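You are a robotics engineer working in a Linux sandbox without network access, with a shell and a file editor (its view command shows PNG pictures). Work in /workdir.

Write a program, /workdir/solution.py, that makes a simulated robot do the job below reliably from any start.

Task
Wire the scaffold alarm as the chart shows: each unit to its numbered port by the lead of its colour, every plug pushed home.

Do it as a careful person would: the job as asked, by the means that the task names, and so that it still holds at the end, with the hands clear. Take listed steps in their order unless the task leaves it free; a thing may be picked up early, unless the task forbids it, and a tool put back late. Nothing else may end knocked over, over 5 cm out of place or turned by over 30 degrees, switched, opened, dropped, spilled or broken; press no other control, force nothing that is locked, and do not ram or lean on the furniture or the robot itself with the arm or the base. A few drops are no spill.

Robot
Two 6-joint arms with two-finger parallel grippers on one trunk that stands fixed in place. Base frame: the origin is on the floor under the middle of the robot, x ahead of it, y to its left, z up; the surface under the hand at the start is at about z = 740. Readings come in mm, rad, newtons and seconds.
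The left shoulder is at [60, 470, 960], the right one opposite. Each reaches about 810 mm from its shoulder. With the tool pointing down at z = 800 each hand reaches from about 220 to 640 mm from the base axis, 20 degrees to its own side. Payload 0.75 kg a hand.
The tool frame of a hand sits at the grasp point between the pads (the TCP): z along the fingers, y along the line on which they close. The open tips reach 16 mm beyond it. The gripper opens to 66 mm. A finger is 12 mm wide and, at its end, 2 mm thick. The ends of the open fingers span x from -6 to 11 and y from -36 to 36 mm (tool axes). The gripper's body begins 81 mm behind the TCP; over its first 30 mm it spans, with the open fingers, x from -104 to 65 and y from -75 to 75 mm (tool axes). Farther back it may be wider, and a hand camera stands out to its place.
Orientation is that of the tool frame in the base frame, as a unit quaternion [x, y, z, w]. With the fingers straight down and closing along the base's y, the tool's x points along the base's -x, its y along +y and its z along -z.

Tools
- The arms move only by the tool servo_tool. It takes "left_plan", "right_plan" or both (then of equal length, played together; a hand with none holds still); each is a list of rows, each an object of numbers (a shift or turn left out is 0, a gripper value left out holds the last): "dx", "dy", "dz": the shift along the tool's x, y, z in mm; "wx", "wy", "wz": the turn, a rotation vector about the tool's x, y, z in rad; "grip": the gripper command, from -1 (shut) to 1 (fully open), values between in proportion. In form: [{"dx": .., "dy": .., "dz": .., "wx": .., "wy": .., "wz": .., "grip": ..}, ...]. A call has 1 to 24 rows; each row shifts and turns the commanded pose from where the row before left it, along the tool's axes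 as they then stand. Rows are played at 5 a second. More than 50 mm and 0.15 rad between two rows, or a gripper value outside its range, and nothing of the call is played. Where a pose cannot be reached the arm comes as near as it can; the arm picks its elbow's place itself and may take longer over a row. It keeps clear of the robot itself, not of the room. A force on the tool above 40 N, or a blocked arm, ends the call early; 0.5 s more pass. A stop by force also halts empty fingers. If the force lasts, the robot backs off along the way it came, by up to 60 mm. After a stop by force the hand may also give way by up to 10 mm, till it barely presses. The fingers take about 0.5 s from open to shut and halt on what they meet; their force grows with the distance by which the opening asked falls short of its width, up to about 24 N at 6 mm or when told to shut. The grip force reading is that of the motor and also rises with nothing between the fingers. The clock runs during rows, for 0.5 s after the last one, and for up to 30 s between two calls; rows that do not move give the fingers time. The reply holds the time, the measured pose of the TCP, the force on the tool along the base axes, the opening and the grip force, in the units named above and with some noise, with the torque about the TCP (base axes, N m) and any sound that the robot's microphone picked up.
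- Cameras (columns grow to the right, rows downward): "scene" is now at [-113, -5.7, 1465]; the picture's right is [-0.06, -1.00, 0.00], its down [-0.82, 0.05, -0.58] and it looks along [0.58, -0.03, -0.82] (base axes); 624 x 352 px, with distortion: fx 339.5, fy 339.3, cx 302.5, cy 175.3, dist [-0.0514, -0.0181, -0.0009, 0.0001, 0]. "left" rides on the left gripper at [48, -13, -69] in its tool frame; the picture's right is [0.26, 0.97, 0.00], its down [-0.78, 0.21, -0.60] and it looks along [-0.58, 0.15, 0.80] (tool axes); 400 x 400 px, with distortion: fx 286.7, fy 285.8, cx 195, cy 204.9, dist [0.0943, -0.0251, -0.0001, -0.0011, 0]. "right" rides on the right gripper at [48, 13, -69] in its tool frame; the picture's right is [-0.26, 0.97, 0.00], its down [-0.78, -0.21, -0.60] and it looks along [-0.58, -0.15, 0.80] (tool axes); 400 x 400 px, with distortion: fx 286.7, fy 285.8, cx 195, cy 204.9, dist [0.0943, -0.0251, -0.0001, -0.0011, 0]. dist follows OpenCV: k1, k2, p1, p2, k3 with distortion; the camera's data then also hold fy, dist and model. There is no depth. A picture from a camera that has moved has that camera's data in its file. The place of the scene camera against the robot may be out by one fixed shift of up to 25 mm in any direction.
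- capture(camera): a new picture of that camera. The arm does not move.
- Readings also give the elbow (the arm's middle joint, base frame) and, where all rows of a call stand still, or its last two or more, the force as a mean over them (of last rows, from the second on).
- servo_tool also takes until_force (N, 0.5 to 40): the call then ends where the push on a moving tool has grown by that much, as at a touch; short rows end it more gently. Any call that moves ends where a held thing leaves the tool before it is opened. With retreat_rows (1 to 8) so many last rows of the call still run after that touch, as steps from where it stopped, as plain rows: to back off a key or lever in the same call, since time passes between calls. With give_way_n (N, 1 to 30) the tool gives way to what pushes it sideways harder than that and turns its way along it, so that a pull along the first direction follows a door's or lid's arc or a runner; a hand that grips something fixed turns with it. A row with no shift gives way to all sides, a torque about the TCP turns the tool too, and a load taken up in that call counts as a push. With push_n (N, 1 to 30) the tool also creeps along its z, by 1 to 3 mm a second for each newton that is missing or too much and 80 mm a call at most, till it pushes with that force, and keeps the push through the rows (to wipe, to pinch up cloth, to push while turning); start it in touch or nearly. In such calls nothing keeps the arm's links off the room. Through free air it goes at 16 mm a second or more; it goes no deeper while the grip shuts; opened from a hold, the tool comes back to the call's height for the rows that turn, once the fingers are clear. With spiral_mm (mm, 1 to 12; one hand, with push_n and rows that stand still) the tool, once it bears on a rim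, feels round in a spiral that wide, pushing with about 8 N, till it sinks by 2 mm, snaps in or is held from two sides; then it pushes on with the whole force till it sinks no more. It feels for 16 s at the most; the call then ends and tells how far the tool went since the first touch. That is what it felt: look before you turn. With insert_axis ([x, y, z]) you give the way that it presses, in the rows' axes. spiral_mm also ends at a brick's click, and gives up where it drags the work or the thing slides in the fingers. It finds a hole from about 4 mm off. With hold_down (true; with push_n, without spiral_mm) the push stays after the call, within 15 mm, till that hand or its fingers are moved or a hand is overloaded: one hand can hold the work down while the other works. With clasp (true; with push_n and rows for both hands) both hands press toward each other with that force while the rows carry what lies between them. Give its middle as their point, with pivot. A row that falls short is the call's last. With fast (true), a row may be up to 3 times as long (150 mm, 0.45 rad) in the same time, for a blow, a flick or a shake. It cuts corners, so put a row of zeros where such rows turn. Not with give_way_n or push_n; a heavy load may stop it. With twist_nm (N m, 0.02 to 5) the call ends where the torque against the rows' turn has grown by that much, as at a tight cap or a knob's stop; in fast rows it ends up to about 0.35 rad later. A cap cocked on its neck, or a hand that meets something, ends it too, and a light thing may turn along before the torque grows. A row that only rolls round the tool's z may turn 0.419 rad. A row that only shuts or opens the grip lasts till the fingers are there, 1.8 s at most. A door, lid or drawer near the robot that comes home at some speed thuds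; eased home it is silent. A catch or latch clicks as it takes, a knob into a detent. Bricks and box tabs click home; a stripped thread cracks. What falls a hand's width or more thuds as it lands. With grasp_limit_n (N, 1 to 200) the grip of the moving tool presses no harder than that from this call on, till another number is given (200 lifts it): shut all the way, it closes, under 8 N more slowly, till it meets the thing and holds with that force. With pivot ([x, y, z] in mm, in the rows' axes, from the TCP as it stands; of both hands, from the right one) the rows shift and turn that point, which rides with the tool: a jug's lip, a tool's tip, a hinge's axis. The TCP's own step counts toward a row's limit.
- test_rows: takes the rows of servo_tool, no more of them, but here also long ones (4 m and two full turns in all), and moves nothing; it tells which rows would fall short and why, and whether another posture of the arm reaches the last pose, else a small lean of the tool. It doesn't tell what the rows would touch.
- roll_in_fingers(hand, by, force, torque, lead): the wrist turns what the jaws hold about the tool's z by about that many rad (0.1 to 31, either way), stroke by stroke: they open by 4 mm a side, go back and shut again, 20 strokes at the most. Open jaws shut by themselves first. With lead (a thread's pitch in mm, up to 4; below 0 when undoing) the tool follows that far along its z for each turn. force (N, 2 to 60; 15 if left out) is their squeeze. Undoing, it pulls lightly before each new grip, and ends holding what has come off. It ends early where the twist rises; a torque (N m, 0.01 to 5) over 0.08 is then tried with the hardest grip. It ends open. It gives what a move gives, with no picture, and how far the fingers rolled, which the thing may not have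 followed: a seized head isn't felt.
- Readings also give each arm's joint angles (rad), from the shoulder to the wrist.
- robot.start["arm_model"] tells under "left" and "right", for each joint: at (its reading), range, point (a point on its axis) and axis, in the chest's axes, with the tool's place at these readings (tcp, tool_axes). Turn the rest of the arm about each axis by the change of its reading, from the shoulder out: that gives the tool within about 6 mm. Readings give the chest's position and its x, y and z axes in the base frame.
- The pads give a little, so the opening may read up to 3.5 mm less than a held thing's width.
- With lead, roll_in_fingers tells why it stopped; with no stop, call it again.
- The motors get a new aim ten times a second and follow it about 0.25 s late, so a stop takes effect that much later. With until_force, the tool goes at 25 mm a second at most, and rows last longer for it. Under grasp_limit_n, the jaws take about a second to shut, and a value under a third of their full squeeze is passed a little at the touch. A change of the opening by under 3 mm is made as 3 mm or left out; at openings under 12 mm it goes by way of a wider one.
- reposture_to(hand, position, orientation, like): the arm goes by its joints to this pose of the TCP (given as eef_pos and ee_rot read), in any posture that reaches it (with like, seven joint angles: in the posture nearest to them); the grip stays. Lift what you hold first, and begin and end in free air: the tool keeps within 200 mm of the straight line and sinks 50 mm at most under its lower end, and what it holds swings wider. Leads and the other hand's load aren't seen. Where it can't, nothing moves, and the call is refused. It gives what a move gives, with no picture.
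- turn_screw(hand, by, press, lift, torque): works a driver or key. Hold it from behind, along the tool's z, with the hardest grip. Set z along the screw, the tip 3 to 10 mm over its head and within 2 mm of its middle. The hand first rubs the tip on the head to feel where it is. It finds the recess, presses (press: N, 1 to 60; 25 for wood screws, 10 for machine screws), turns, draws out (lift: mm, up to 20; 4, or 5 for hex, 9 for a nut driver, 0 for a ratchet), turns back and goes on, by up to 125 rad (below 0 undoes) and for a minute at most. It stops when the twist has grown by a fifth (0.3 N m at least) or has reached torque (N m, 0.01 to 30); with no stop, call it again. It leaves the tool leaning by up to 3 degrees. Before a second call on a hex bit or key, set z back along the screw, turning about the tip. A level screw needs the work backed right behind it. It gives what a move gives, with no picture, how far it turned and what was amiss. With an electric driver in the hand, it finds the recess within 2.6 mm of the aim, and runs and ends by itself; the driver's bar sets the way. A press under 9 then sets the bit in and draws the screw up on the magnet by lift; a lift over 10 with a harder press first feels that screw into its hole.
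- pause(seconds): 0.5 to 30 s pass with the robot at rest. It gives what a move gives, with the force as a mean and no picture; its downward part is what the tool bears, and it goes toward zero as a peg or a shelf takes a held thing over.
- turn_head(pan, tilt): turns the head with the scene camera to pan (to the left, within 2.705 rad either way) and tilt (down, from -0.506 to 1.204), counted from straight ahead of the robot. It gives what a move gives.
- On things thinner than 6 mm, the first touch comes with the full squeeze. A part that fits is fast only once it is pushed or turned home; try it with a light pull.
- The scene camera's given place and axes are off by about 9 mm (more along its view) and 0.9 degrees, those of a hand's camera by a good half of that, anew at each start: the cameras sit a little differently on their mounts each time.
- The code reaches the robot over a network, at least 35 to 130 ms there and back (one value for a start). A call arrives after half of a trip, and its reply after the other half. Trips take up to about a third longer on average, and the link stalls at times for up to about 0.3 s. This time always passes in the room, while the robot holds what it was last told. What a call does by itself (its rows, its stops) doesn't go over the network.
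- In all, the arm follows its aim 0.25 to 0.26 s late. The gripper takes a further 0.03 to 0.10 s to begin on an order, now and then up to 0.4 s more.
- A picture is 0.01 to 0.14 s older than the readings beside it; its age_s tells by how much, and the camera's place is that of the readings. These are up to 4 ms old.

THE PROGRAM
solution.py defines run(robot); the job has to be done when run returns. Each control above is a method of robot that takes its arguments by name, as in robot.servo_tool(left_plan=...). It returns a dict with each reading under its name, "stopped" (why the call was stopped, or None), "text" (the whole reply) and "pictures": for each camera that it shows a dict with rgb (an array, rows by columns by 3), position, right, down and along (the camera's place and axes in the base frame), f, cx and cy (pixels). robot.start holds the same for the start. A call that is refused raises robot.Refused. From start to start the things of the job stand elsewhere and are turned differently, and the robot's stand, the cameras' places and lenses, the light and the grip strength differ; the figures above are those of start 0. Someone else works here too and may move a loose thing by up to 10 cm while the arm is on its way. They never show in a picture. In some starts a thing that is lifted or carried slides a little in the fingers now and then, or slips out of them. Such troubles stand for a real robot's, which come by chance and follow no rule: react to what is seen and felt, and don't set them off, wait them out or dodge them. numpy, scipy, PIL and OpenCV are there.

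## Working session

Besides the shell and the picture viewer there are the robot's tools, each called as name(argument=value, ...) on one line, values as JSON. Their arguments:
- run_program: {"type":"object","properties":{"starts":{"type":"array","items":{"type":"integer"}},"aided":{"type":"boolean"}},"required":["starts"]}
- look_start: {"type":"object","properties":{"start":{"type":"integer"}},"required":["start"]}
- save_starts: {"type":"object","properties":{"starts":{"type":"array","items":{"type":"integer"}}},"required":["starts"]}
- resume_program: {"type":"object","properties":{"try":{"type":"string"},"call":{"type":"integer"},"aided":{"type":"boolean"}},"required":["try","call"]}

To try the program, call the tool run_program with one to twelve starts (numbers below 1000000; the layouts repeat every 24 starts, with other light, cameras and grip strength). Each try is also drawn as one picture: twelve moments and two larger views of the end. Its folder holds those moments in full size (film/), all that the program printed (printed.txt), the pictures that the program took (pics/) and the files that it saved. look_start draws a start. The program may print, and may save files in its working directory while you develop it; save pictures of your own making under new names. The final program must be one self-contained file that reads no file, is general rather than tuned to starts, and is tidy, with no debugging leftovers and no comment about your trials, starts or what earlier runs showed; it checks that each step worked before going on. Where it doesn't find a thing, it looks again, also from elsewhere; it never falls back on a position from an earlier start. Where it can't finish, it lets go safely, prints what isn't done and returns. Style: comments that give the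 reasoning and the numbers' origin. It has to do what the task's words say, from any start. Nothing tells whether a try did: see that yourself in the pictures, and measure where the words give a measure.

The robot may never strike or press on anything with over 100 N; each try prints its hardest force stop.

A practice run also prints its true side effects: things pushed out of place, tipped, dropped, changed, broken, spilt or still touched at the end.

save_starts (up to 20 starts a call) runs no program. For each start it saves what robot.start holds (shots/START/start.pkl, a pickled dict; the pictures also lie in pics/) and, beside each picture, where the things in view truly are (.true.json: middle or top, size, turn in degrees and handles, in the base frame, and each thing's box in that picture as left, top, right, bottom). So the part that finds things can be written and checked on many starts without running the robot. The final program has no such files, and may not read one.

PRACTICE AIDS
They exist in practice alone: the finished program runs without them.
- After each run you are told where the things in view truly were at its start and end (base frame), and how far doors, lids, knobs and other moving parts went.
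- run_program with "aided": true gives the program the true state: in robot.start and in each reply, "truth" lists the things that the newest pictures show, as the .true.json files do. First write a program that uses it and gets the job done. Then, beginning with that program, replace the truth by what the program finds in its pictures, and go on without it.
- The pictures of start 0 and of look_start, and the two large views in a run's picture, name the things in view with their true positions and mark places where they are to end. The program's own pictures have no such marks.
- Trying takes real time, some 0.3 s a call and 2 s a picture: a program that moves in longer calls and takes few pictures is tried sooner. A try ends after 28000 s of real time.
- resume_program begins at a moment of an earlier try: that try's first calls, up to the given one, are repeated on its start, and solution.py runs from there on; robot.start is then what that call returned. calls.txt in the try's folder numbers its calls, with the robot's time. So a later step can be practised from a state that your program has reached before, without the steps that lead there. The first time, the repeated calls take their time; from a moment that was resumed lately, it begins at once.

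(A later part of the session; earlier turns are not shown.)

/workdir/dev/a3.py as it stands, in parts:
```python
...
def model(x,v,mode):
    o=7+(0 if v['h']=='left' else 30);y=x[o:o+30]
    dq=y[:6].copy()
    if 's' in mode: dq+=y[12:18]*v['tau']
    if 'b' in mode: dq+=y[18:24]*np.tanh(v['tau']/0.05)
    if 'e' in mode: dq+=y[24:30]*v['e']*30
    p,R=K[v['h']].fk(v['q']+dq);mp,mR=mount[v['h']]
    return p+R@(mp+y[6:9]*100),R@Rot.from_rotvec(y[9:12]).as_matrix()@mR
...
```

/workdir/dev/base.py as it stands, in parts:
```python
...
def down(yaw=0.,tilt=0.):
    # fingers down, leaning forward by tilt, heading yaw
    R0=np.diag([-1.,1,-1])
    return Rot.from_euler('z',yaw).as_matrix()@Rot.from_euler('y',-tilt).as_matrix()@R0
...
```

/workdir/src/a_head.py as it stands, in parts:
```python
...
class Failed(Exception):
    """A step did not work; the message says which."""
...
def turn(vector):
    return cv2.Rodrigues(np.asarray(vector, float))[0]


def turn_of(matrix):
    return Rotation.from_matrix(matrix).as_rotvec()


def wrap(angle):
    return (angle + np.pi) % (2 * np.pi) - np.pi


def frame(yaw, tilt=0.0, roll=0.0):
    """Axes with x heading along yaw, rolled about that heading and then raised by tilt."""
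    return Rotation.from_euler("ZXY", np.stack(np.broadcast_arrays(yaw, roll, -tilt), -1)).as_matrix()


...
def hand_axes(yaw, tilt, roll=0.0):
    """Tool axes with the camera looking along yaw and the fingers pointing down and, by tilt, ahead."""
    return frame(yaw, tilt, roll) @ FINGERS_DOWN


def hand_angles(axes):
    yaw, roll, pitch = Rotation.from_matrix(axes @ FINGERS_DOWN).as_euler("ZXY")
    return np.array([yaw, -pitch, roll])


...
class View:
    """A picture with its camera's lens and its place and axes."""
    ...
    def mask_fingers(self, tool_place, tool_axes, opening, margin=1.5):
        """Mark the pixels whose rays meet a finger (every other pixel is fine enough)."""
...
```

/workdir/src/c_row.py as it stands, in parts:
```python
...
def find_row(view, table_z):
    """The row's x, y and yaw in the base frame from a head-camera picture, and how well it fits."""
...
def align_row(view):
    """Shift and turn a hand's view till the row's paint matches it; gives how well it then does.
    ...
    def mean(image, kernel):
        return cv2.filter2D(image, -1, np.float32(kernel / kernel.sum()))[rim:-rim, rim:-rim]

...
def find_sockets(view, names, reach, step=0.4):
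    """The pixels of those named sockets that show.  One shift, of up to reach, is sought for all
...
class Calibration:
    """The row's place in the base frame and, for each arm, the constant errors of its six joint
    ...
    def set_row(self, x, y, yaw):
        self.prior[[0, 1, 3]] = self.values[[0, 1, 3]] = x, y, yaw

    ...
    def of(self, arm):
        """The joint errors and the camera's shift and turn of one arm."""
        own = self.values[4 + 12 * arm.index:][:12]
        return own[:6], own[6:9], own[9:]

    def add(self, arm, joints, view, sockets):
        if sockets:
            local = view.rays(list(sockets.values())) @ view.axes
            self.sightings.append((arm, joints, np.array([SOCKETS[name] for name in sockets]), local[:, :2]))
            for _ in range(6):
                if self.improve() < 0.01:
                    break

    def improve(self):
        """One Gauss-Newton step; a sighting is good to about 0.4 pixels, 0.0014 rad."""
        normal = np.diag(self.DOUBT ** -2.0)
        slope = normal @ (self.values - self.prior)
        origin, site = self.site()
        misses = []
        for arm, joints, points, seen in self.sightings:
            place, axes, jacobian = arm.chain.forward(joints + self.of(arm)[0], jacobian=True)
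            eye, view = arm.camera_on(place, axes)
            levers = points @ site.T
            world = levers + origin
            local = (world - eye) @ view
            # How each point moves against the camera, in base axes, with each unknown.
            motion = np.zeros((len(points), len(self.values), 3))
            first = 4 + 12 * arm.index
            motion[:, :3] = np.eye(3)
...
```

```bash
cd /workdir; cat > src/b_arm.py <<'E'


# ---------------------------------------------------------------------------------------------
# The arms.  A pose is six numbers: the place of the grip point, and the hand's yaw, tilt and roll.

# The middle of the patch on which the fingertips hold a plug, in tool axes.
GRIP_POINT = np.array([2.5, 0.0, 9.0])


def tool_of(poses):
    """The TCP's place and the tool axes that belong to poses."""
    axes = hand_axes(poses[..., 3], poses[..., 4], poses[..., 5])
    return poses[..., :3] - axes @ GRIP_POINT, axes


def shifted(pose, shift):
    return pose + np.r_[shift, 0, 0, 0]


def spin(axis, a, b):
    """The angle about axis that turns a towards b."""
    return np.arctan2(np.cross(a, b) @ axis, (a * b).sum(-1) - (a @ axis) * (b @ axis))


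class Chain:
    """The kinematics of one arm, in the base frame."""

    # The readings list seven joints; the third is a blank.
    USED = [0, 1, 3, 4, 5, 6]

    def __init__(self, model, chest):
        self.at = np.array(model["at"])[self.USED]
        self.range = np.array(model["range"])[self.USED]
        self.points = np.array(model["point"])[self.USED] + chest
        self.axes = np.array(model["axis"])[self.USED]
        self.axes /= np.linalg.norm(self.axes, axis=1, keepdims=True)
        self.tool = np.array(model["tcp"]) + chest, Rotation.from_matrix(np.transpose(model["tool_axes"])).as_matrix()

    def forward(self, joints):
        """The TCP's place, the tool axes, and the 6 x 6 Jacobian (shift, then turn)."""
        turned, shift = np.eye(3), np.zeros(3)
        axes, points = np.empty((2, 6, 3))
        for i, angle in enumerate(joints - self.at):
            axes[i], points[i] = turned @ self.axes[i], turned @ self.points[i] + shift
            turned = turned @ turn(self.axes[i] * angle)
            shift = points[i] - turned @ self.points[i]
        place = turned @ self.tool[0] + shift
        return place, turned @ self.tool[1], np.vstack([np.cross(axes, place - points).T, axes.T])

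    def inverse(self, places, axes):
        """Joint angles for n tool poses, with the elbow up and the wrist bent down.  The last three
        axes meet in a point, which settles the first three.  Out of reach, the elbow is straight."""
        def joint(i, angles):
            return Rotation.from_rotvec(np.outer(angles, self.axes[i]))

        a = self.axes
        shoulder, elbow, wrist = self.points[[1, 2, 4]]
        upper, fore = shoulder - elbow, wrist - elbow
        whole = Rotation.from_matrix(axes @ self.tool[1].T)
        target = places - whole.apply(self.tool[0] - wrist) - shoulder
        cosine = (upper @ upper + fore @ fore - (target ** 2).sum(1)) / (2 * np.linalg.norm(upper) * np.linalg.norm(fore))
        inner, bend = spin(a[2], upper, fore), spin(a[4], a[3], a[5])
        q0 = spin(a[0], wrist - shoulder, target)
        q2 = np.sign(inner) * np.arccos(np.clip(cosine, -1, 1)) - inner
        q1 = spin(a[1], joint(2, q2).apply(fore) - upper, joint(0, -q0).apply(target))
        rest = (joint(0, q0) * joint(1, q1) * joint(2, q2)).inv() * whole
        q4 = np.sign(bend) * np.arccos(np.clip(rest.apply(a[5]) @ a[3], -1, 1)) - bend
        q3 = spin(a[3], joint(4, q4).apply(a[5]), rest.apply(a[5]))
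        q5 = spin(a[5], a[4], ((joint(3, q3) * joint(4, q4)).inv() * rest).apply(a[4]))
        return wrap(self.at + np.column_stack([q0, q1, q2, q3, q4, q5]))


class Arm:
    """Moves one hand in the site frame, allowing for the calibration and for the joints' play."""

    # Joint angle by torque, in mrad per N m, from the give of the arm under a push.
    SOFTNESS = 1000 / np.array([140.0, 200.0, 300.0, 110.0, 190.0, 60.0])

    def __init__(self, robot, index, calibration):
        self.robot, self.index, self.calibration = robot, index, calibration
        self.name, self.side = (("left", 1), ("right", -1))[index]
        self.chain = Chain(robot.start["arm_model"][self.name], np.array(robot.start["chest position"]))
        self.read(robot.start)
        self.aim = self.joints.copy()
        place, axes = self.read_tool()
        view = View(robot.start["pictures"][self.name])
        self.mount = (view.place - place) @ axes, Rotation.from_matrix(axes.T @ view.axes).as_matrix()
        # Friction leaves a joint short of its aim: by the first row when it rose, by the second
        # when it fell.  These are first guesses; every free move updates them.
        self.lags = np.array([[-4, -14, -12, -10, -8, -6], [4, 24, 12, 6, 8, 8]]) / 1000

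    def read_tool(self):
        return np.array(self.reply[self.name + "_eef_pos"]), Rotation.from_quat(self.reply[self.name + "_ee_rot"]).as_matrix()

    def read(self, reply):
        """Take in a reply.  Joint angles are rounded to 1 mrad, so the tool's pose refines them."""
        self.reply = reply
        self.opening = reply[self.name + "_gripper_width"]
        joints = np.array(reply[self.name + "_joint angles"])[Chain.USED]
        place, axes, jacobian = self.chain.forward(joints)
        read_place, read_axes = self.read_tool()
        rates = np.vstack([np.eye(6) / 0.0006, jacobian[:3] / 0.15, jacobian[3:] / 0.001])
        misses = np.r_[np.zeros(6), (read_place - place) / 0.15, turn_of(read_axes @ axes.T) / 0.001]
        self.joints = joints + np.linalg.lstsq(rates, misses, rcond=None)[0]

    def force(self):
        return np.array(self.reply[self.name + "_contact_force"]) @ self.calibration.site()[1]

    def tool(self, joints=None):
        """Where the TCP and the tool axes truly are, in the site frame."""
        origin, site = self.calibration.site()
        place, axes, _ = self.chain.forward((self.joints if joints is None else joints) + self.calibration.of(self)[0])
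        return (place - origin) @ site, site.T @ axes

    def pose(self):
        place, axes = self.tool()
        return self.unwound(np.r_[place + axes @ GRIP_POINT, hand_angles(axes)])

    def unwound(self, poses):
        """Poses with their yaw within half a turn of the arm's own heading, as the wrist needs it."""
        origin, site = self.calibration.site()
        way = poses[..., :3] - (self.chain.points[1] - origin) @ site
        heading = np.arctan2(way[..., 1], way[..., 0])
        poses = np.array(poses, float)
        poses[..., 3] = heading + wrap(poses[..., 3] - heading)
        return poses

    def joints_for(self, poses):
        """What the joints have to read at each of n poses."""
        origin, site = self.calibration.site()
        places, axes = tool_of(poses)
        return self.chain.inverse(places @ site.T + origin, site @ axes) - self.calibration.of(self)[0]

    def strain(self, poses):
        """For each of n poses: 0 where the arm is at ease, 1 at the edge of what it can do, and
        infinite beyond.  The elbow is straight at 0.2 rad, and the wrist at 0."""
        joints = self.joints_for(poses)
        to_stop = np.minimum(joints - self.chain.range[:, 0], self.chain.range[:, 1] - joints).min(1)
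        worst = np.max([(0.35 - to_stop) / 0.27, (1.0 - joints[:, 2]) / 0.42, (0.55 - joints[:, 4]) / 0.35], axis=0)
        return np.where(worst > 1, np.inf, np.maximum(worst, 0) ** 2)

    def camera_on(self, place, axes):
        """The camera's place and axes on a tool that has these."""
        _, shift, twist = self.calibration.of(self)
        return place + axes @ (self.mount[0] + shift), axes @ turn(twist) @ self.mount[1]

    def look(self):
        view = View(self.robot.capture(camera=self.name)["pictures"][self.name])
        self.place_view(view)
        view.mask_fingers(*self.tool(), self.opening)
        return view

    def place_view(self, view):
        view.place, view.axes = self.camera_on(*self.tool())

    def play(self, aims, opening=None, **options):
        """Lead the commanded pose through these joint aims, one row each where the limits allow."""
        rows = []
        place, axes, _ = self.chain.forward(self.aim)
        for aim in aims:
            next_place, next_axes, _ = self.chain.forward(aim)
            shift, twist = next_place - place, turn_of(axes.T @ next_axes)
            parts = int(max(np.linalg.norm(shift) / 48, np.linalg.norm(twist) / 0.145)) + 1
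            for part in range(parts):
                step = np.r_[shift @ axes @ turn(twist * part / parts), twist] / parts
                rows.append(dict(zip(("dx", "dy", "dz", "wx", "wy", "wz"), step.tolist())))
            place, axes = next_place, next_axes
        if opening is not None:
            rows[0]["grip"] = opening / 33.0 - 1
        self.aim = np.array(aims[-1])
        for first in range(0, len(rows), 24):
            self.read(self.robot.servo_tool(**{self.name + "_plan": rows[first:first + 24]}, **options))
            if self.reply["stopped"]:
                # After a stop the commanded pose is the measured one.
                self.aim = self.joints.copy()
                raise Failed(f"{self.name} hand {self.reply['stopped']}")

    def route(self, poses, step):
        """Poses, at most step mm and 0.12 rad apart, that ease from each given one to the next."""
        start, parts = self.pose(), []
        for goal in self.unwound(np.array(poses)):
            change = goal - start
            count = int(1.57 * max(np.linalg.norm(change[:3]) / step, np.linalg.norm(change[3:]) / 0.12)) + 2
            parts.append(start + np.outer(1 - np.cos(np.pi * np.arange(1, count + 1) / count), change) / 2)
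            start = goal
        return np.vstack(parts)

    def move(self, *poses, step=36.0, opening=None, free=True):
        """Go through poses, aiming each joint past its goal by its lag.  Not free: it may touch."""
        lag, last, way, aims = self.joints - self.aim, self.joints, np.zeros(6), []
        for joints in self.joints_for(self.route(poses, step)):
            moving = np.abs(joints - last) > 0.001
            way, last = np.where(moving, np.sign(joints - last), way), np.where(moving, joints, last)
            aims.append(joints - np.where(way > 0, self.lags[0], np.where(way < 0, self.lags[1], lag)))
        before = self.joints
        self.play(aims, opening)
        lag = self.joints - self.aim
        if free:
            # The play is 0.04 rad at the most; more than twice that means the arm was held back.
            if np.abs(lag).max() > 0.1:
                self.relax()
                raise Failed(f"{self.name} hand did not get where it was sent")
            way = way * (np.abs(self.joints - before) > 0.0015)
            self.lags[0] = np.where(way > 0, 0.3 * self.lags[0] + 0.7 * lag, np.minimum(self.lags[0], lag))
            self.lags[1] = np.where(way < 0, 0.3 * self.lags[1] + 0.7 * lag, np.maximum(self.lags[1], lag))

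    def relax(self):
        """Stop pressing: command the pose that the hand has."""
        self.read(self.robot.reposture_to(hand=self.name, position=self.reply[self.name + "_eef_pos"],
                                          orientation=self.reply[self.name + "_ee_rot"]))
        self.aim = self.joints.copy()

    def grip(self, opening):
        self.play([self.aim] * 4, opening)
E
python3 - <<'E'
import re
s=open('/workdir/src/c_row.py').read()
s=s.replace("arm.chain.forward(joints + self.of(arm)[0], jacobian=True)","arm.chain.forward(joints + self.of(arm)[0])")
open('/workdir/src/c_row.py','w').write(s)
E
cat > dev/lib.py <<'E'
import glob,pickle,numpy as np,time,sys,os
np.set_printoptions(precision=2,suppress=True,linewidth=170)
exec(''.join(open(f).read() for f in sorted(glob.glob('/workdir/src/*.py'))))
E
cat > dev/t2.py <<'E'
exec(open('dev/lib.py').read())
L=pickle.load(open('runs/004_start9/log.pkl','rb'))
V,_=pickle.load(open('runs/004_start9/sfm2.pkl','rb'))
class Rb: start=L[0]
def run(sel,verbose=True):
    cal=Calibration(740.);cal.set_row(488,2,0.0)
    arms={n:Arm(Rb,i,cal) for i,n in enumerate(('left','right'))}
    for h,off in (('left',0),('right',18)):
      for k,i in enumerate(sel):
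        if h=='right' and i>8: i-=1
        v=V[i+off];a=arms[h];a.read(v['read']);t=time.time()
        view=View(v['c']);a.place_view(view);view.mask_fingers(*a.tool(),a.opening)
        q=align_row(view) if k==0 else 0
        f=find_sockets(view,list(SOCKETS),12)
        cal.add(a,a.joints,view,f)
        if verbose: print(h,i,round(q,2),list(f),round(cal.miss,2),round(time.time()-t,2))
    if verbose: print(cal.values[:4]);print(cal.values[4:].reshape(2,12)*([1e3]*6+[1]*3+[1e3]*3))
    O=np.array([503.97,-0.87,775.25-36]);S=turn(Z*-0.004)
    E=[]
    for v in V:
        a=arms[v['h']];a.read(v['read']);p,R=a.camera_on(*a.tool())
        pw=(v['pw']-O)@S;Rw=S.T@v['Rw']
        # error of a point 90 mm along the view
        e=(p+R[:,2]*90)-(pw+Rw[:,2]*90);E.append(np.r_[e,np.degrees(turn_of(R@Rw.T))])
    E=np.array(E)
    if verbose: print(E)
    print(sel,'rms',np.sqrt((E**2).mean(0)),'max',np.abs(E).max(0))
    return arms
arms=run([2,0,4,6,9,13,16,11])
run([2,0,4,6,9,13],False);run([2,4,6],False);run([16,0,4,6,9,13],False);run([17,2,4,6,8,12,15],False)
a=arms['left']
for v in V[:18:4]:
    a.read(v['read']);print((a.joints_for(a.pose()[None])[0]-a.joints)*1e3,a.pose(),a.strain(a.pose()[None]))
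E
python3 dev/t2.py
```

```text
left 2 0.6 ['SIREN'] 0.0 1.18
left 0 0 ['BATTERY'] 0.02 0.03
left 4 0 ['port 1', 'port 2'] 0.18 0.05
left 6 0 ['port 4', 'port 5', 'port 6', 'port 8'] 0.09 0.07
left 9 0 ['port 1', 'port 2', 'port 3'] 0.1 0.04
left 13 0 ['SIREN', 'BEACON'] 0.13 0.03
left 16 0 ['SIREN', 'BEACON', 'KEYPAD', 'port 1'] 0.11 0.06
left 11 0 ['BATTERY', 'SIREN', 'BEACON', 'KEYPAD'] 0.15 0.04
right 2 0.67 ['CAMERA'] 0.14 1.16
right 0 0 ['LAMP'] 0.14 0.03
right 4 0 ['MOTION', 'port 7', 'port 8'] 0.14 0.05
right 6 0 ['port 1', 'port 2', 'port 3', 'port 4', 'port 5', 'port 6'] 0.12 0.08
right 8 0 ['port 2', 'port 3', 'port 4', 'port 5', 'port 6'] 0.12 0.08
right 12 0 ['CAMERA', 'GATE'] 0.12 0.04
right 15 0 ['MOTION', 'CAMERA', 'GATE', 'port 8'] 0.13 0.06
right 10 0 ['MOTION', 'CAMERA', 'GATE'] 0.17 0.05
[506.27  -0.93 741.04  -0.  ]
[[  4.56  -2.48  -0.92  -2.65 -41.48  15.03  -2.49   0.4    5.77   5.55  -5.62  -0.42]
 [-15.91  -1.78  -2.15  34.41 -18.08 -12.18  -6.28  -0.75  -0.06   0.85   4.52  -0.46]]
[[-1.14  0.96  0.1   0.03 -0.39 -0.25]
 [-1.   -0.18  0.1   0.31 -0.36  0.17]
 [-0.5  -0.21 -0.35  0.26 -0.45  0.29]
 [-0.74 -0.48 -0.82  0.22 -0.42 -0.  ]
 [-0.26 -0.28 -0.03  0.11 -0.26  0.  ]
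 [-0.25 -0.18 -0.11  0.1  -0.22  0.07]
 [-0.43 -0.26 -0.08  0.1  -0.18  0.07]
 [-0.09 -0.43 -0.46  0.08 -0.3   0.12]
 [-0.54 -0.34 -0.33 -0.01 -0.29  0.05]
 [-1.11 -0.09 -0.04  0.06 -0.35  0.05]
 [-0.59  0.34  0.05 -0.08 -0.53  0.2 ]
 [-0.68  0.42 -0.34  0.04 -0.35  0.07]
 [-0.15 -1.11  0.48  0.53  0.02  0.35]
 [-0.07 -0.14 -0.64  0.2  -0.19 -0.04]
 [ 0.   -0.78 -0.24  0.21  0.1  -0.09]
 [ 0.55 -0.44 -0.64  0.22  0.03 -0.01]
 [-0.9  -0.62 -0.31  0.17 -0.24  0.01]
 [-1.77  0.31 -0.01  0.05 -0.33 -0.11]
 [ 1.09 -0.07 -2.14 -0.11 -0.63 -0.05]
 [-1.03 -0.28  0.1  -0.06 -0.18 -0.23]
 [-0.54  0.16 -0.03 -0.01 -0.21 -0.2 ]
 [-0.51  0.26 -0.7  -0.09 -0.26 -0.07]
 [-0.35  0.3  -0.03 -0.01 -0.14 -0.25]
 [-0.4  -0.09  0.26 -0.15 -0.09 -0.17]
 [-0.38  0.22  0.23 -0.05 -0.04 -0.18]
 [ 0.01  0.08 -0.01 -0.14 -0.29 -0.12]
 [-0.6   0.05 -0.22  0.1  -0.18 -0.18]
 [-0.67 -0.48 -0.09  0.2  -0.14 -0.18]
 [-1.64  0.16 -0.12 -0.01 -0.25 -0.25]
 [-0.79  0.46 -0.15 -0.13 -0.26 -0.1 ]
 [-0.52  0.52  0.45 -0.03  0.16 -0.01]
 [ 0.09  0.3  -0.29 -0.06  0.12 -0.07]
 [-0.17  0.15 -0.57 -0.08 -0.04 -0.1 ]
 [-0.81  0.65 -0.86 -0.07 -0.26 -0.1 ]
 [-1.17  0.49 -0.29 -0.07 -0.22 -0.15]]
[2, 0, 4, 6, 9, 13, 16, 11] rms [0.75 0.43 0.51 0.16 0.28 0.15] max [1.77 1.11 2.14 0.53 0.63 0.35]
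[2, 0, 4, 6, 9, 13] rms [0.78 0.37 0.65 0.16 0.31 0.13] max [1.72 1.03 2.26 0.59 0.68 0.37]
[2, 4, 6] rms [1.41 1.96 1.46 0.22 0.62 0.17] max [3.55 6.17 3.93 0.54 1.14 0.54]
[16, 0, 4, 6, 9, 13] rms [0.87 0.42 0.54 0.14 0.29 0.14] max [1.99 1.07 2.22 0.53 0.6  0.41]
[17, 2, 4, 6, 8, 12, 15] rms [0.76 0.43 0.68 0.2  0.32 0.14] max [1.82 1.38 2.5  0.64 0.66 0.41]
[-0.08 -0.   -0.01  0.07 -0.   -0.14] [-98.75 393.46 113.68   0.     0.4   -0.04] [0.09]
[-0.13  0.01 -0.13  0.13  0.02 -0.27] [-86.18 121.48  69.16   0.     0.53  -0.05] [0.]
[-0.05 -0.   -0.01  0.03  0.   -0.07] [-126.77   49.76  110.87   -0.52    0.37   -0.02] [0.]
[-0.01 -0.    0.01  0.   -0.   -0.01] [-122.36  296.33  124.34    0.01    0.05   -0.03] [0.]
[-0.04  0.   -0.02  0.01  0.01 -0.04] [-174.84  189.34  196.01    0.      0.2    -0.02] [0.]
```

```bash
cd /workdir
cat > dev/wrap.py <<'E'


# ---- development logging
import pickle, time, copy
np.set_printoptions(precision=2, suppress=True, linewidth=170)
_VIEWS, _CALLS = [], []
_run, _look = run, Arm.look
def _logged_look(self, *a, **k):
    v = _look(self, *a, **k)
    _VIEWS.append(dict(call=len(_CALLS), arm=self.name, place=v.place.copy(), axes=v.axes.copy(), tool=self.tool(), opening=self.opening,
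                       joints=self.joints.copy(), cal=self.calibration.values.copy(), pose=self.pose()))
    return v
Arm.look = _logged_look
class _Proxy:
    def __init__(s, r): s._r = r; s.start = r.start; s.Refused = r.Refused
    def __getattr__(s, n):
        f = getattr(s._r, n)
        def g(**k):
            r = f(**k); _CALLS.append((n, k, r)); return r
        return g
_print = print
def print(*a, **k): _print(f'[{len(_CALLS)}]', *a, **k)
def run(robot):
    t = time.process_time()
    try: _run(_Proxy(robot))
    finally:
        print('cpu', round(time.process_time() - t), 'pics', len(_VIEWS))
        if not hasattr(robot, 'offline'):
            import io
            for n, k, r in _CALLS:
                for p in (r.get('pictures') or {}).values():
                    p['rgb'] = cv2.imencode('.png', np.asarray(p['rgb'], np.uint8))[1]
            pickle.dump(dict(start=robot.start, calls=_CALLS, views=_VIEWS), open('log.pkl', 'wb'))
E
cat > build.sh <<'E'
#!/bin/bash
cd /workdir
if [ "$1" = dev ]; then cat src/*.py $2 dev/wrap.py > solution.py; else cat src/*.py > solution.py; fi
python3 -m py_compile solution.py && wc -l solution.py
E
chmod +x build.sh
cat > dev/e7.py <<'E'


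def run(robot):
    cal = Calibration(740.0)
    arms = [Arm(robot, i, cal) for i in (0, 1)]
    for a in arms:
        a.move([300, 400 * a.side, 260, 0, 0, 0])
    robot.turn_head(pan=0.0, tilt=0.85)
    view = View(robot.capture(camera="scene")["pictures"]["scene"])
    row, q = find_row(view, 740.0)
    print('row', row, q)
    cal.set_row(*row)
    for a in arms:
        park = a.pose()
        mirror = np.array([1, a.side, 1, a.side, 1, a.side])
        for k, pose in enumerate([(-170, 290, 190, 0, 0.2, 0), (-120, 350, 120, -0.6, 0.37, 0), (-95, 285, 75, 0, 0.4, 0), (-120, 190, 130, 0.65, 0.35, 0),
                     (-90, 120, 70, 0, 0.55, 0), (-95, 20, 70, 0, 0.55, -0.4), (-120, 170, 115, -0.8, 0.37, 0)]):
            tries = (np.array(pose) + np.outer(np.arange(0, 200, 15), [-0.3, 1, 0, 0, 0, 0])) * mirror
            pose = tries[np.argmax(a.strain(tries) < 0.5)]
            a.move(pose)
            v = a.look()
            q = align_row(v) if k == 0 else 0
            f = find_sockets(v, list(SOCKETS), 12)
            cal.add(a, a.joints, v, f)
            print(a.name, pose, round(q, 2), list(f), round(cal.miss, 2), (a.lags * 1e3).round().tolist())
        print(cal.values[:4], cal.values[4:].reshape(2, 12) * ([1e3] * 6 + [1] * 3 + [1e3] * 3))
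        for y in (100, 250, 400, 550):
            pose = np.array([-140, y, 170, -np.pi / 2, 0, 0]) * mirror
            print('strain', a.strain(pose[None]))
            if a.strain(pose[None])[0] < 1:
                a.move(pose); a.look()
        for y, x in ((350, -140), (250, -140)):
            pose = np.array([x, y, 80, np.pi / 2, 0.2, 0]) * mirror
            a.move(pose); a.look()
        for y, x in ((200, -140), (120, -140)):
            pose = np.array([x, y, 80, -np.pi / 2, 0.2, 0]) * mirror
            a.move(pose); a.look()
        print(robot.test_rows(**{a.name + '_plan': [dict(dx=400.)]})['text'])
        a.move(np.array([-200, 400, 260, 0, 0, 0]) * mirror)
E
./build.sh dev dev/e7.py
```

```text
649 solution.py
```

run_program(starts=[25,42,33,47])

```text
start 25: the program ran to its end; ended at 129 s after 72 calls; force stops 0; side effects: none; picture: runs/009_start25/film.png
truly, at the start (base frame, mm): red lead middle [428.0, 275.0, 743.0]; red plug middle [428.0, 456.0, 746.0], turned -44.0 degrees; red plug middle [427.0, 93.0, 746.0], turned -42.0 degrees; white lead middle [324.0, 248.0, 743.0]; white plug middle [314.0, 429.0, 746.0], turned -41.0 degrees; white plug middle [335.0, 66.0, 746.0], turned -45.0 degrees; orange lead middle [502.0, 241.0, 743.0]; orange plug middle [511.0, 423.0, 746.0], turned -48.0 degrees; orange plug middle [493.0, 60.0, 746.0], turned -48.0 degrees; blue lead middle [386.0, 303.0, 743.0]; blue plug middle [395.0, 484.0, 746.0], turned -47.0 degrees; blue plug middle [378.0, 121.0, 746.0], turned -49.0 degrees; green lead middle [393.0, -181.0, 743.0]; green plug middle [399.0, 1.0, 746.0], turned -47.0 degrees; green plug middle [387.0, -363.0, 746.0], turned -50.0 degrees; purple lead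 middle [521.0, -203.0, 743.0]
truly, at the end (base frame, mm): red lead middle [428.0, 275.0, 743.0]; red plug middle [428.0, 456.0, 746.0], turned -44.0 degrees; red plug middle [427.0, 93.0, 746.0], turned -42.0 degrees; white lead middle [324.0, 248.0, 743.0]; white plug middle [314.0, 429.0, 746.0], turned -41.0 degrees; white plug middle [335.0, 66.0, 746.0], turned -45.0 degrees; orange lead middle [502.0, 241.0, 743.0]; orange plug middle [511.0, 423.0, 746.0], turned -48.0 degrees; orange plug middle [493.0, 60.0, 746.0], turned -48.0 degrees; blue lead middle [386.0, 303.0, 743.0]; blue plug middle [395.0, 484.0, 746.0], turned -47.0 degrees; blue plug middle [378.0, 121.0, 746.0], turned -49.0 degrees; green lead middle [393.0, -181.0, 743.0]; green plug middle [399.0, 1.0, 746.0], turned -47.0 degrees; green plug middle [387.0, -363.0, 746.0], turned -50.0 degrees; purple lead middle [521.0, -203.0, 743.0]
eft [-120.    190.    130.      0.65    0.35    0.  ] 0 ['SIREN', 'BEACON'] 0.22 [[-4.0, -13.0, -4.0, 8.0, -3.0, -13.0], [4.0, 15.0, 7.0, 26.0, 5.0, -6.0]]
[14] left [-90.   120.    70.     0.     0.55   0.  ] 0 ['port 1', 'port 2'] 0.16 [[-0.0, -11.0, -9.0, 8.0, -3.0, -13.0], [4.0, 15.0, 7.0, 15.0, 11.0, -1.0]]
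[16] left [-95.    20.    70.     0.     0.55  -0.4 ] 0 ['port 3', 'port 4', 'port 5', 'port 7', 'port 8'] 0.08 [[1.0, -13.0, -9.0, 1.0, -3.0, -4.0], [4.0, 15.0, 8.0, 6.0, 12.0, -0.0]]
[18] left [-120.    170.    115.     -0.8     0.37    0.  ] 0 ['port 1', 'port 2', 'port 3', 'port 4'] 0.14 [[1.0, -13.0, -6.0, 1.0, -1.0, -4.0], [4.0, 20.0, 8.0, 6.0, 12.0, 3.0]]
[18] [555.22  54.49 739.44   0.01] [[  2.89  -0.59   2.46 -31.51 -13.71 -17.57   6.88  -3.32  -8.71  -4.99  -7.12   0.67]
 [  0.     0.     0.     0.     0.     0.     0.     0.     0.     0.     0.     0.  ]]
[18] strain [0.]
[20] strain [0.]
[22] strain [0.]
[24] strain [0.]
[37] every row is in reach
[40] right [-170.  -290.   190.    -0.     0.2   -0. ] 0.72 ['CAMERA', 'GATE', 'LAMP'] 0.12 [[-8.0, -15.0, -4.0, 5.0, -8.0, -13.0], [-3.0, 12.0, 11.0, 12.0, -1.0, -5.0]]
[42] right [-120.   -350.    120.      0.6     0.37   -0.  ] 0 ['MOTION', 'CAMERA', 'GATE'] 0.13 [[-8.0, -14.0, -4.0, 15.0, -8.0, -15.0], [-1.0, 12.0, 11.0, 20.0, 3.0, -12.0]]
[44] right [ -95.  -285.    75.    -0.     0.4   -0. ] 0 ['CAMERA', 'GATE'] 0.14 [[-5.0, -14.0, -4.0, 15.0, -6.0, -14.0], [-1.0, 12.0, 8.0, 18.0, 3.0, -12.0]]
[46] right [-120.   -190.    130.     -0.65    0.35   -0.  ] 0 ['CAMERA', 'GATE'] 0.16 [[-3.0, -15.0, -4.0, 7.0, -3.0, -9.0], [-1.0, 12.0, 8.0, 18.0, 3.0, -7.0]]
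[48] right [ -90.   -120.     70.     -0.      0.55   -0.  ] 0 ['port 7', 'port 8'] 0.15 [[-2.0, -11.0, -11.0, 6.0, -3.0, -9.0], [-1.0, 12.0, 8.0, 10.0, 7.0, 0.0]]
[50] right [-95.   -20.    70.    -0.     0.55   0.4 ] 0 ['port 2', 'port 4', 'port 5', 'port 6'] 0.13 [[-3.0, -6.0, -11.0, 1.0, -3.0, -7.0], [-1.0, 12.0, 2.0, 10.0, 8.0, 0.0]]
[52] right [-120.   -170.    115.      0.8     0.37   -0.  ] 0 ['port 5', 'port 6', 'port 7', 'port 8'] 0.16 [[-3.0, -6.0, -8.0, 1.0, -6.0, -7.0], [0.0, 21.0, 2.0, 13.0, 8.0, -1.0]]
[52] [551.11  49.72 740.14  -0.  ] [[ 12.84  -2.04   2.79 -31.37 -13.08 -17.14   7.04  -3.38  -8.75  -5.61  -7.63   0.66]
 [-18.36  -2.44   0.73  41.7    5.6  -31.69   5.2   -2.57  -6.94  -0.75   3.51  -0.51]]
[52] strain [0.09]
[54] strain [0.]
[56] strain [0.]
[58] strain [0.]
[71] every row is in reach
[72] cpu 4 pics 30

start 42: the program crashed; ended at 89 s after 50 calls; force stops 0; side effects: none; picture: runs/009_start42/film.png
truly, at the start (base frame, mm): red lead middle [335.0, 146.0, 743.0]; red plug middle [329.0, 327.0, 746.0], turned -42.0 degrees; red plug middle [341.0, -36.0, 746.0], turned -40.0 degrees; white lead middle [230.0, 203.0, 743.0]; white plug middle [270.0, 382.0, 746.0], turned 93.0 degrees; white plug middle [254.0, 18.0, 746.0], turned 107.0 degrees; orange lead middle [407.0, 123.0, 743.0]; orange plug middle [415.0, 304.0, 746.0], turned -47.0 degrees; orange plug middle [399.0, -59.0, 746.0], turned -48.0 degrees; blue lead middle [251.0, 100.0, 743.0]; blue plug middle [280.0, 280.0, 746.0], turned -52.0 degrees; blue plug middle [223.0, -79.0, 746.0], turned -55.0 degrees; green lead middle [297.0, -347.0, 743.0]; green plug middle [293.0, -166.0, 746.0], turned -132.0 degrees; green plug middle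 [301.0, -529.0, 746.0], turned -47.0 degrees; purple lead middle [400.0, -340.0, 743.0]
truly, at the end (base frame, mm): red lead middle [335.0, 146.0, 743.0]; red plug middle [329.0, 327.0, 746.0], turned -42.0 degrees; red plug middle [341.0, -36.0, 746.0], turned -40.0 degrees; white lead middle [230.0, 203.0, 743.0]; white plug middle [270.0, 382.0, 746.0], turned 93.0 degrees; white plug middle [254.0, 18.0, 746.0], turned 107.0 degrees; orange lead middle [407.0, 123.0, 743.0]; orange plug middle [415.0, 304.0, 746.0], turned -47.0 degrees; orange plug middle [399.0, -59.0, 746.0], turned -48.0 degrees; blue lead middle [251.0, 100.0, 743.0]; blue plug middle [280.0, 280.0, 746.0], turned -52.0 degrees; blue plug middle [223.0, -79.0, 746.0], turned -55.0 degrees; green lead middle [297.0, -347.0, 743.0]; green plug middle [293.0, -166.0, 746.0], turned -132.0 degrees; green plug middle [301.0, -529.0, 746.0], turned -47.0 degrees; purple lead middle [400.0, -340.0, 743.0]
eft [-95.  285.   75.    0.    0.4   0. ] 0 ['SIREN', 'BEACON'] 0.14 [[-4.0, -18.0, -5.0, 5.0, -3.0, -7.0], [-2.0, 12.0, 6.0, 11.0, 5.0, -1.0]]
[12] left [-120.    190.    130.      0.65    0.35    0.  ] 0 ['SIREN', 'BEACON'] 0.09 [[-2.0, -17.0, -5.0, 0.0, -4.0, -1.0], [-1.0, 12.0, 9.0, 11.0, 5.0, 1.0]]
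[14] left [-90.   120.    70.     0.     0.55   0.  ] 0 ['port 1', 'port 2'] 0.16 [[-3.0, -13.0, -6.0, 0.0, -4.0, -1.0], [-1.0, 12.0, 9.0, 7.0, 11.0, -0.0]]
[16] left [-95.    20.    70.     0.     0.55  -0.4 ] 0 ['port 3', 'port 4', 'port 5', 'port 7'] 0.17 [[-3.0, -12.0, -6.0, -6.0, -4.0, 2.0], [-1.0, 12.0, 9.0, -2.0, 8.0, 4.0]]
[18] left [-120.    170.    115.     -0.8     0.37    0.  ] 0 ['port 1', 'port 2', 'port 3', 'port 4'] 0.14 [[-3.0, -12.0, -6.0, -2.0, -3.0, 2.0], [1.0, 17.0, 9.0, -1.0, 8.0, 4.0]]
[18] [ 438.15 -105.64  737.14   -0.01] [[-1.75  3.41  0.12 28.89 32.37 -3.08  5.45  0.56 -0.61 -3.78 -7.14 -0.12]
 [ 0.    0.    0.    0.    0.    0.    0.    0.    0.    0.    0.    0.  ]]
[18] strain [0.]
[20] strain [0.]
[22] strain [0.]
[24] strain [0.]
[37] every row is in reach
[40] right [-170.  -290.   190.    -0.     0.2   -0. ] 0.73 ['CAMERA', 'GATE', 'LAMP'] 0.13 [[-6.0, -14.0, -5.0, -10.0, -12.0, -10.0], [3.0, 11.0, 12.0, 6.0, 3.0, 4.0]]
[42] right [-120.   -350.    120.      0.6     0.37   -0.  ] 0 [] 0.13 [[-6.0, -15.0, -5.0, 1.0, -12.0, -10.0], [3.0, 11.0, 8.0, 6.0, 9.0, -0.0]]
[44] right [ -95.  -285.    75.    -0.     0.4   -0. ] 0 ['GATE'] 0.14 [[-6.0, -16.0, -5.0, 1.0, -11.0, -10.0], [3.0, 11.0, 8.0, 6.0, 9.0, -0.0]]
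[46] right [-120.   -190.    130.     -0.65    0.35   -0.  ] 0 ['CAMERA', 'GATE'] 0.13 [[-6.0, -11.0, -5.0, -5.0, -7.0, -6.0], [3.0, 11.0, 7.0, 6.0, 9.0, -0.0]]
[48] right [ -90.   -120.     70.     -0.      0.55   -0.  ] 0 ['port 7', 'port 8'] 0.13 [[-4.0, -10.0, -11.0, -5.0, -7.0, -5.0], [3.0, 11.0, 7.0, 3.0, 13.0, -0.0]]
[50] cpu 4 pics 20
Traceback (most recent call last):
  File "solution.py", line 641, in run
    try: _run(_Proxy(robot))
         ~~~~^^^^^^^^^^^^^^^
  File "solution.py", line 597, in run
    a.move(pose)
    ~~~~~~^^^^^^
  File "solution.py", line 366, in move
    raise Failed(f"{self.name} hand did not get where it was sent")
<run_path>.Failed: right hand did not get where it was sent

start 33: the program ran to its end; ended at 124 s after 72 calls; force stops 0; side effects: none; picture: runs/009_start33/film.png
truly, at the start (base frame, mm): red lead middle [469.0, 254.0, 743.0]; red plug middle [471.0, 436.0, 746.0], turned -45.0 degrees; red plug middle [468.0, 72.0, 746.0], turned -43.0 degrees; white lead middle [275.0, 214.0, 743.0]; white plug middle [268.0, 396.0, 746.0], turned -43.0 degrees; white plug middle [281.0, 33.0, 746.0], turned -46.0 degrees; orange lead middle [411.0, 201.0, 743.0]; orange plug middle [430.0, 381.0, 746.0], turned -51.0 degrees; orange plug middle [392.0, 20.0, 746.0], turned -51.0 degrees; blue lead middle [363.0, 309.0, 743.0]; blue plug middle [407.0, 486.0, 746.0], turned -58.0 degrees; blue plug middle [319.0, 133.0, 746.0], turned -60.0 degrees; green lead middle [337.0, -246.0, 743.0]; green plug middle [346.0, -64.0, 746.0], turned -54.0 degrees; green plug middle [329.0, -427.0, 746.0], turned -51.0 degrees; purple lead middle [458.0, -269.0, 743.0]
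truly, at the end (base frame, mm): red lead middle [469.0, 254.0, 743.0]; red plug middle [471.0, 436.0, 746.0], turned -45.0 degrees; red plug middle [468.0, 72.0, 746.0], turned -43.0 degrees; white lead middle [275.0, 214.0, 743.0]; white plug middle [268.0, 396.0, 746.0], turned -43.0 degrees; white plug middle [281.0, 33.0, 746.0], turned -46.0 degrees; orange lead middle [411.0, 201.0, 743.0]; orange plug middle [430.0, 381.0, 746.0], turned -51.0 degrees; orange plug middle [392.0, 20.0, 746.0], turned -51.0 degrees; blue lead middle [363.0, 309.0, 743.0]; blue plug middle [407.0, 486.0, 746.0], turned -58.0 degrees; blue plug middle [319.0, 133.0, 746.0], turned -60.0 degrees; green lead middle [337.0, -246.0, 743.0]; green plug middle [346.0, -64.0, 746.0], turned -54.0 degrees; green plug middle [329.0, -427.0, 746.0], turned -51.0 degrees; purple lead middle [458.0, -269.0, 743.0]
11.0, -7.0]]
[12] left [-120.    190.    130.      0.65    0.35    0.  ] 0 ['SIREN', 'BEACON'] 0.13 [[-2.0, -13.0, -9.0, 0.0, -5.0, -2.0], [1.0, 16.0, 6.0, 15.0, 11.0, 1.0]]
[14] left [-90.   120.    70.     0.     0.55   0.  ] 0 ['port 1', 'port 2'] 0.12 [[-2.0, -8.0, -11.0, -0.0, -5.0, -2.0], [1.0, 16.0, 6.0, 4.0, 12.0, 4.0]]
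[16] left [-95.    20.    70.     0.     0.55  -0.4 ] 0 ['port 3', 'port 4', 'port 5', 'port 7', 'port 8'] 0.12 [[-2.0, -8.0, -11.0, -9.0, -5.0, 1.0], [1.0, 16.0, 4.0, -5.0, 9.0, 4.0]]
[18] left [-120.    170.    115.     -0.8     0.37    0.  ] 0 ['port 1', 'port 2', 'port 3', 'port 4'] 0.13 [[-2.0, -8.0, -11.0, -9.0, -2.0, 1.0], [3.0, 23.0, 4.0, -3.0, 9.0, 6.0]]
[18] [506.37  -0.78 740.06  -0.  ] [[  3.8   -4.07   4.69  -4.38 -45.44   0.97   7.98   1.41 -11.56   0.02   2.22  -0.41]
 [  0.     0.     0.     0.     0.     0.     0.     0.     0.     0.     0.     0.  ]]
[18] strain [0.]
[20] strain [0.]
[22] strain [0.]
[24] strain [0.]
[37] every row is in reach
[40] right [-170.  -290.   190.    -0.     0.2   -0. ] 0.74 ['CAMERA', 'GATE', 'LAMP'] 0.13 [[-8.0, -13.0, -8.0, 5.0, -5.0, -15.0], [-1.0, 15.0, 9.0, 15.0, 7.0, -2.0]]
[42] right [-120.   -350.    120.      0.6     0.37   -0.  ] 0 ['MOTION', 'CAMERA', 'GATE'] 0.12 [[-8.0, -12.0, -6.0, 21.0, -5.0, -19.0], [0.0, 15.0, 9.0, 28.0, 4.0, -14.0]]
[44] right [ -95.  -285.    75.    -0.     0.4   -0. ] 0 ['CAMERA', 'GATE'] 0.14 [[-4.0, -14.0, -6.0, 15.0, -4.0, -13.0], [0.0, 15.0, 8.0, 19.0, 4.0, -11.0]]
[46] right [-120.   -190.    130.     -0.65    0.35   -0.  ] 0 ['CAMERA', 'GATE'] 0.15 [[-1.0, -13.0, -6.0, 3.0, -2.0, -4.0], [0.0, 15.0, 8.0, 19.0, 4.0, 1.0]]
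[48] right [ -90.   -120.     70.     -0.      0.55   -0.  ] 0 ['port 7', 'port 8'] 0.15 [[-2.0, -14.0, -8.0, 3.0, -2.0, -4.0], [0.0, 15.0, 8.0, 10.0, 5.0, 2.0]]
[50] right [-95.   -20.    70.    -0.     0.55   0.4 ] 0 ['port 4', 'port 5', 'port 6'] 0.15 [[-3.0, -12.0, -8.0, 3.0, -2.0, -20.0], [0.0, 15.0, 4.0, 19.0, 11.0, 2.0]]
[52] right [-120.   -170.    115.      0.8     0.37   -0.  ] 0 ['port 5', 'port 6', 'port 7', 'port 8'] 0.13 [[-3.0, -12.0, -6.0, 3.0, -5.0, -20.0], [1.0, 19.0, 4.0, 14.0, 11.0, -3.0]]
[52] [506.53  -0.62 740.42  -0.  ] [[  3.63  -5.12   5.02  -3.71 -44.92   1.64   8.15   1.21 -11.43  -0.97   1.49  -0.41]
 [-14.48  -0.66  -2.41  31.08 -19.51  -8.    -1.78  -2.28  -1.74   2.43   1.45  -0.04]]
[52] strain [0.]
[54] strain [0.]
[56] strain [0.]
[58] strain [0.]
[71] every row is in reach
[72] cpu 5 pics 30

start 47: the program crashed; ended at 29 s after 16 calls; force stops 0; side effects: none; picture: runs/009_start47/film.png
truly, at the start (base frame, mm): red lead middle [344.0, 321.0, 743.0]; red plug middle [338.0, 502.0, 747.0], turned -89.0 degrees; red plug middle [349.0, 140.0, 746.0], turned -40.0 degrees; white lead middle [242.0, 327.0, 743.0]; white plug middle [239.0, 509.0, 746.0], turned -42.0 degrees; white plug middle [244.0, 145.0, 746.0], turned -48.0 degrees; orange lead middle [407.0, 329.0, 743.0]; orange plug middle [424.0, 510.0, 746.0], turned -50.0 degrees; orange plug middle [391.0, 148.0, 746.0], turned -51.0 degrees; blue lead middle [313.0, 394.0, 743.0]; blue plug middle [360.0, 571.0, 746.0], turned -9.0 degrees; blue plug middle [266.0, 219.0, 746.0], turned -55.0 degrees; green lead middle [361.0, -203.0, 744.0]; green plug middle [294.0, -35.0, 746.0], turned 20.0 degrees; green plug middle [402.0, -378.0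, 746.0], turned -149.0 degrees; purple lead middle [405.0, -111.0, 743.0]
truly, at the end (base frame, mm): red lead middle [344.0, 321.0, 743.0]; red plug middle [338.0, 502.0, 747.0], turned -89.0 degrees; red plug middle [349.0, 140.0, 746.0], turned -40.0 degrees; white lead middle [242.0, 327.0, 743.0]; white plug middle [239.0, 509.0, 746.0], turned -42.0 degrees; white plug middle [244.0, 145.0, 746.0], turned -48.0 degrees; orange lead middle [407.0, 329.0, 743.0]; orange plug middle [391.0, 148.0, 746.0], turned -51.0 degrees; blue lead middle [313.0, 394.0, 743.0]; blue plug middle [360.0, 571.0, 746.0], turned -9.0 degrees; blue plug middle [266.0, 219.0, 746.0], turned -55.0 degrees; green lead middle [361.0, -203.0, 744.0]; green plug middle [294.0, -35.0, 746.0], turned 20.0 degrees; green plug middle [402.0, -378.0, 746.0], turned -149.0 degrees; purple lead middle [405.0, -111.0, 743.0]; purple plug middle [397.0, 70.0, 746.0], turned -35.0 degrees
[4] row [483.98 123.75   0.  ] 0.81280774
[6] left [-170.   290.   190.     0.     0.2    0. ] 0.65 ['BATTERY', 'SIREN', 'BEACON'] 0.05 [[-4.0, -16.0, -5.0, -10.0, -12.0, -4.0], [1.0, 12.0, 12.0, 8.0, 6.0, 2.0]]
[8] left [-120.    350.    120.     -0.6     0.37    0.  ] 0 ['SIREN', 'BEACON', 'KEYPAD'] 0.08 [[-4.0, -16.0, -4.0, 12.0, -12.0, -21.0], [-1.0, 12.0, 12.0, 21.0, 6.0, -14.0]]
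[10] left [-149.   465.    75.     0.     0.4    0. ] 0 [] 0.08 [[-4.0, -13.0, -4.0, 26.0, -12.0, -22.0], [4.0, 12.0, 12.0, 32.0, 12.0, -20.0]]
[12] left [-120.    190.    130.      0.65    0.35    0.  ] 0 ['SIREN', 'BEACON'] 0.08 [[-4.0, -14.0, -4.0, -2.0, -8.0, -3.0], [4.0, 12.0, 11.0, 32.0, 12.0, 5.0]]
[14] left [-90.   120.    70.     0.     0.55   0.  ] 0 ['port 1', 'port 2'] 0.16 [[-2.0, -14.0, -7.0, -8.0, -8.0, 5.0], [4.0, 12.0, 11.0, 4.0, 13.0, 8.0]]
[16] cpu 2 pics 5
Traceback (most recent call last):
  File "solution.py", line 641, in run
    try: _run(_Proxy(robot))
         ~~~~^^^^^^^^^^^^^^^
  File "solution.py", line 597, in run
    a.move(pose)
    ~~~~~~^^^^^^
  File "solution.py", line 366, in move
    raise Failed(f"{self.name} hand did not get where it was sent")
<run_path>.Failed: left hand did not get where it was sent
```

```bash
cd /workdir; cat >> dev/lib.py <<'E'
def load(run):
    d=glob.glob(f'/workdir/runs/{run}*')[0] if not os.path.isdir(run) else run
    L=pickle.load(open(d+'/log.pkl','rb'))
    for n,k,r in L['calls']:
        for p in (r.get('pictures') or {}).values(): p['rgb']=cv2.imdecode(p['rgb'],1)
    return L
def views(L):
    out=[]
    for m in L['views']:
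        v=View(L['calls'][m['call']-1][2]['pictures'][m['arm']],m['place'],m['axes']);v.mask_fingers(*m['tool'],m['opening']);v.meta=m;out.append(v)
    return out
def mont(ims,cols,out='/workdir/m1.png',scale=1,labels=None,flip=True):
    R=[]
    for i,im in enumerate(ims):
        im=np.clip(im,0,255).astype(np.uint8)
        if im.ndim==2: im=np.dstack([im]*3)
        im=im[...,::-1].copy()
        if flip: im=im[::-1,::-1].copy()
        if scale!=1: im=cv2.resize(im,None,fx=scale,fy=scale,interpolation=cv2.INTER_CUBIC if scale>1 else cv2.INTER_AREA)
        if labels is not None: cv2.putText(im,str(labels[i]),(2,12),0,0.45,(0,255,255),1)
        R.append(im)
    H=max(i.shape[0] for i in R);W=max(i.shape[1] for i in R)
    M=np.zeros(((len(R)+cols-1)//cols*H,cols*W,3),np.uint8)
    for k,i in enumerate(R): M[k//cols*H:k//cols*H+i.shape[0],k%cols*W:k%cols*W+i.shape[1]]=i
    cv2.imwrite(out,M)
E
python3 - <<'E'
exec(open('dev/lib.py').read())
for r,h in (('009_start42','right'),('009_start47','left')):
    L=load(r)
    for n,k,rep in L['calls'][-5:]:
        if n!='capture': print(n,len(k.get(h+'_plan',[])),rep[h+'_joint angles'],rep[h+'_eef_pos'],[l for l in rep['text'].split('\n') if not l.startswith(('left_','right_','chest','head'))])
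    class Rb: start=L['start']
    cal=Calibration(740.);cal.values=L['views'][-1]['cal'];a=Arm(Rb,int(h=='right'),cal);a.read(L['calls'][-4][2])
    print(a.joints_for(a.route([np.array([-95,20*a.side,70,0,.55,-.4*a.side])],36)))
L=load('009_start33')
print([r['text'] for n,k,r in L['calls'] if n=='test_rows'], L['calls'][36][2].keys())
E
```

```text
Traceback (most recent call last):
  File "<stdin>", line 3, in <module>
  File "<string>", line 6, in load
FileNotFoundError: [Errno 2] No such file or directory: '/workdir/runs/009_start42/log.pkl'
```

```bash
cd /workdir; ls -la runs/009_start42 runs/009_start33 runs/009_start25; cat runs/009_start42/calls.txt | tail -5; cat runs/009_start42/pics/049_right.json; tail -5 runs/009_start33/printed.txt; df -h . | tail -1
```

```text
runs/009_start25:
total 1508
drwxr-xr-x  4 agent agent    4096 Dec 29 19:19 .
drwxr-xr-x 12 agent agent    4096 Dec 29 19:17 ..
-rw-r--r--  1 agent agent    1417 Jan  1  1970 calls.txt
drwxr-xr-x  2 agent agent    4096 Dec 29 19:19 film
-rw-r--r--  1 agent agent 1485539 Jan  1  1970 film.png
drwxr-xr-x  2 agent agent    4096 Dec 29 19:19 pics
-rw-r--r--  1 agent agent    3039 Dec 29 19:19 printed.txt
-rw-r--r--  1 agent agent   32156 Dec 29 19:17 solution.py

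runs/009_start33:
total 1492
drwxr-xr-x  4 agent agent    4096 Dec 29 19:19 .
drwxr-xr-x 12 agent agent    4096 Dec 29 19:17 ..
-rw-r--r--  1 agent agent    1414 Jan  1  1970 calls.txt
drwxr-xr-x  2 agent agent    4096 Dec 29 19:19 film
-rw-r--r--  1 agent agent 1468503 Jan  1  1970 film.png
drwxr-xr-x  2 agent agent    4096 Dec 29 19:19 pics
-rw-r--r--  1 agent agent    2994 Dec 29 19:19 printed.txt
-rw-r--r--  1 agent agent   32156 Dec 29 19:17 solution.py

runs/009_start42:
total 1460
drwxr-xr-x  4 agent agent    4096 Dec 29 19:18 .
drwxr-xr-x 12 agent agent    4096 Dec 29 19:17 ..
-rw-r--r--  1 agent agent     974 Jan  1  1970 calls.txt
drwxr-xr-x  2 agent agent    4096 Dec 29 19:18 film
-rw-r--r--  1 agent agent 1437059 Jan  1  1970 film.png
drwxr-xr-x  2 agent agent    4096 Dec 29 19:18 pics
-rw-r--r--  1 agent agent    2897 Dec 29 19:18 printed.txt
-rw-r--r--  1 agent agent   32156 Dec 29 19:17 solution.py
46 80.4 s capture
47 83.1 s servo_tool
48 83.2 s capture
49 85.1 s servo_tool
50 89.4 s reposture_to
[54] strain [0.]
[56] strain [0.]
[58] strain [0.]
[71] every row is in reach
[72] cpu 5 pics 30
/dev/vda        252G  1.6G   80G   2% /cat: runs/009_start42/pics/049_right.json: No such file or directory
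```

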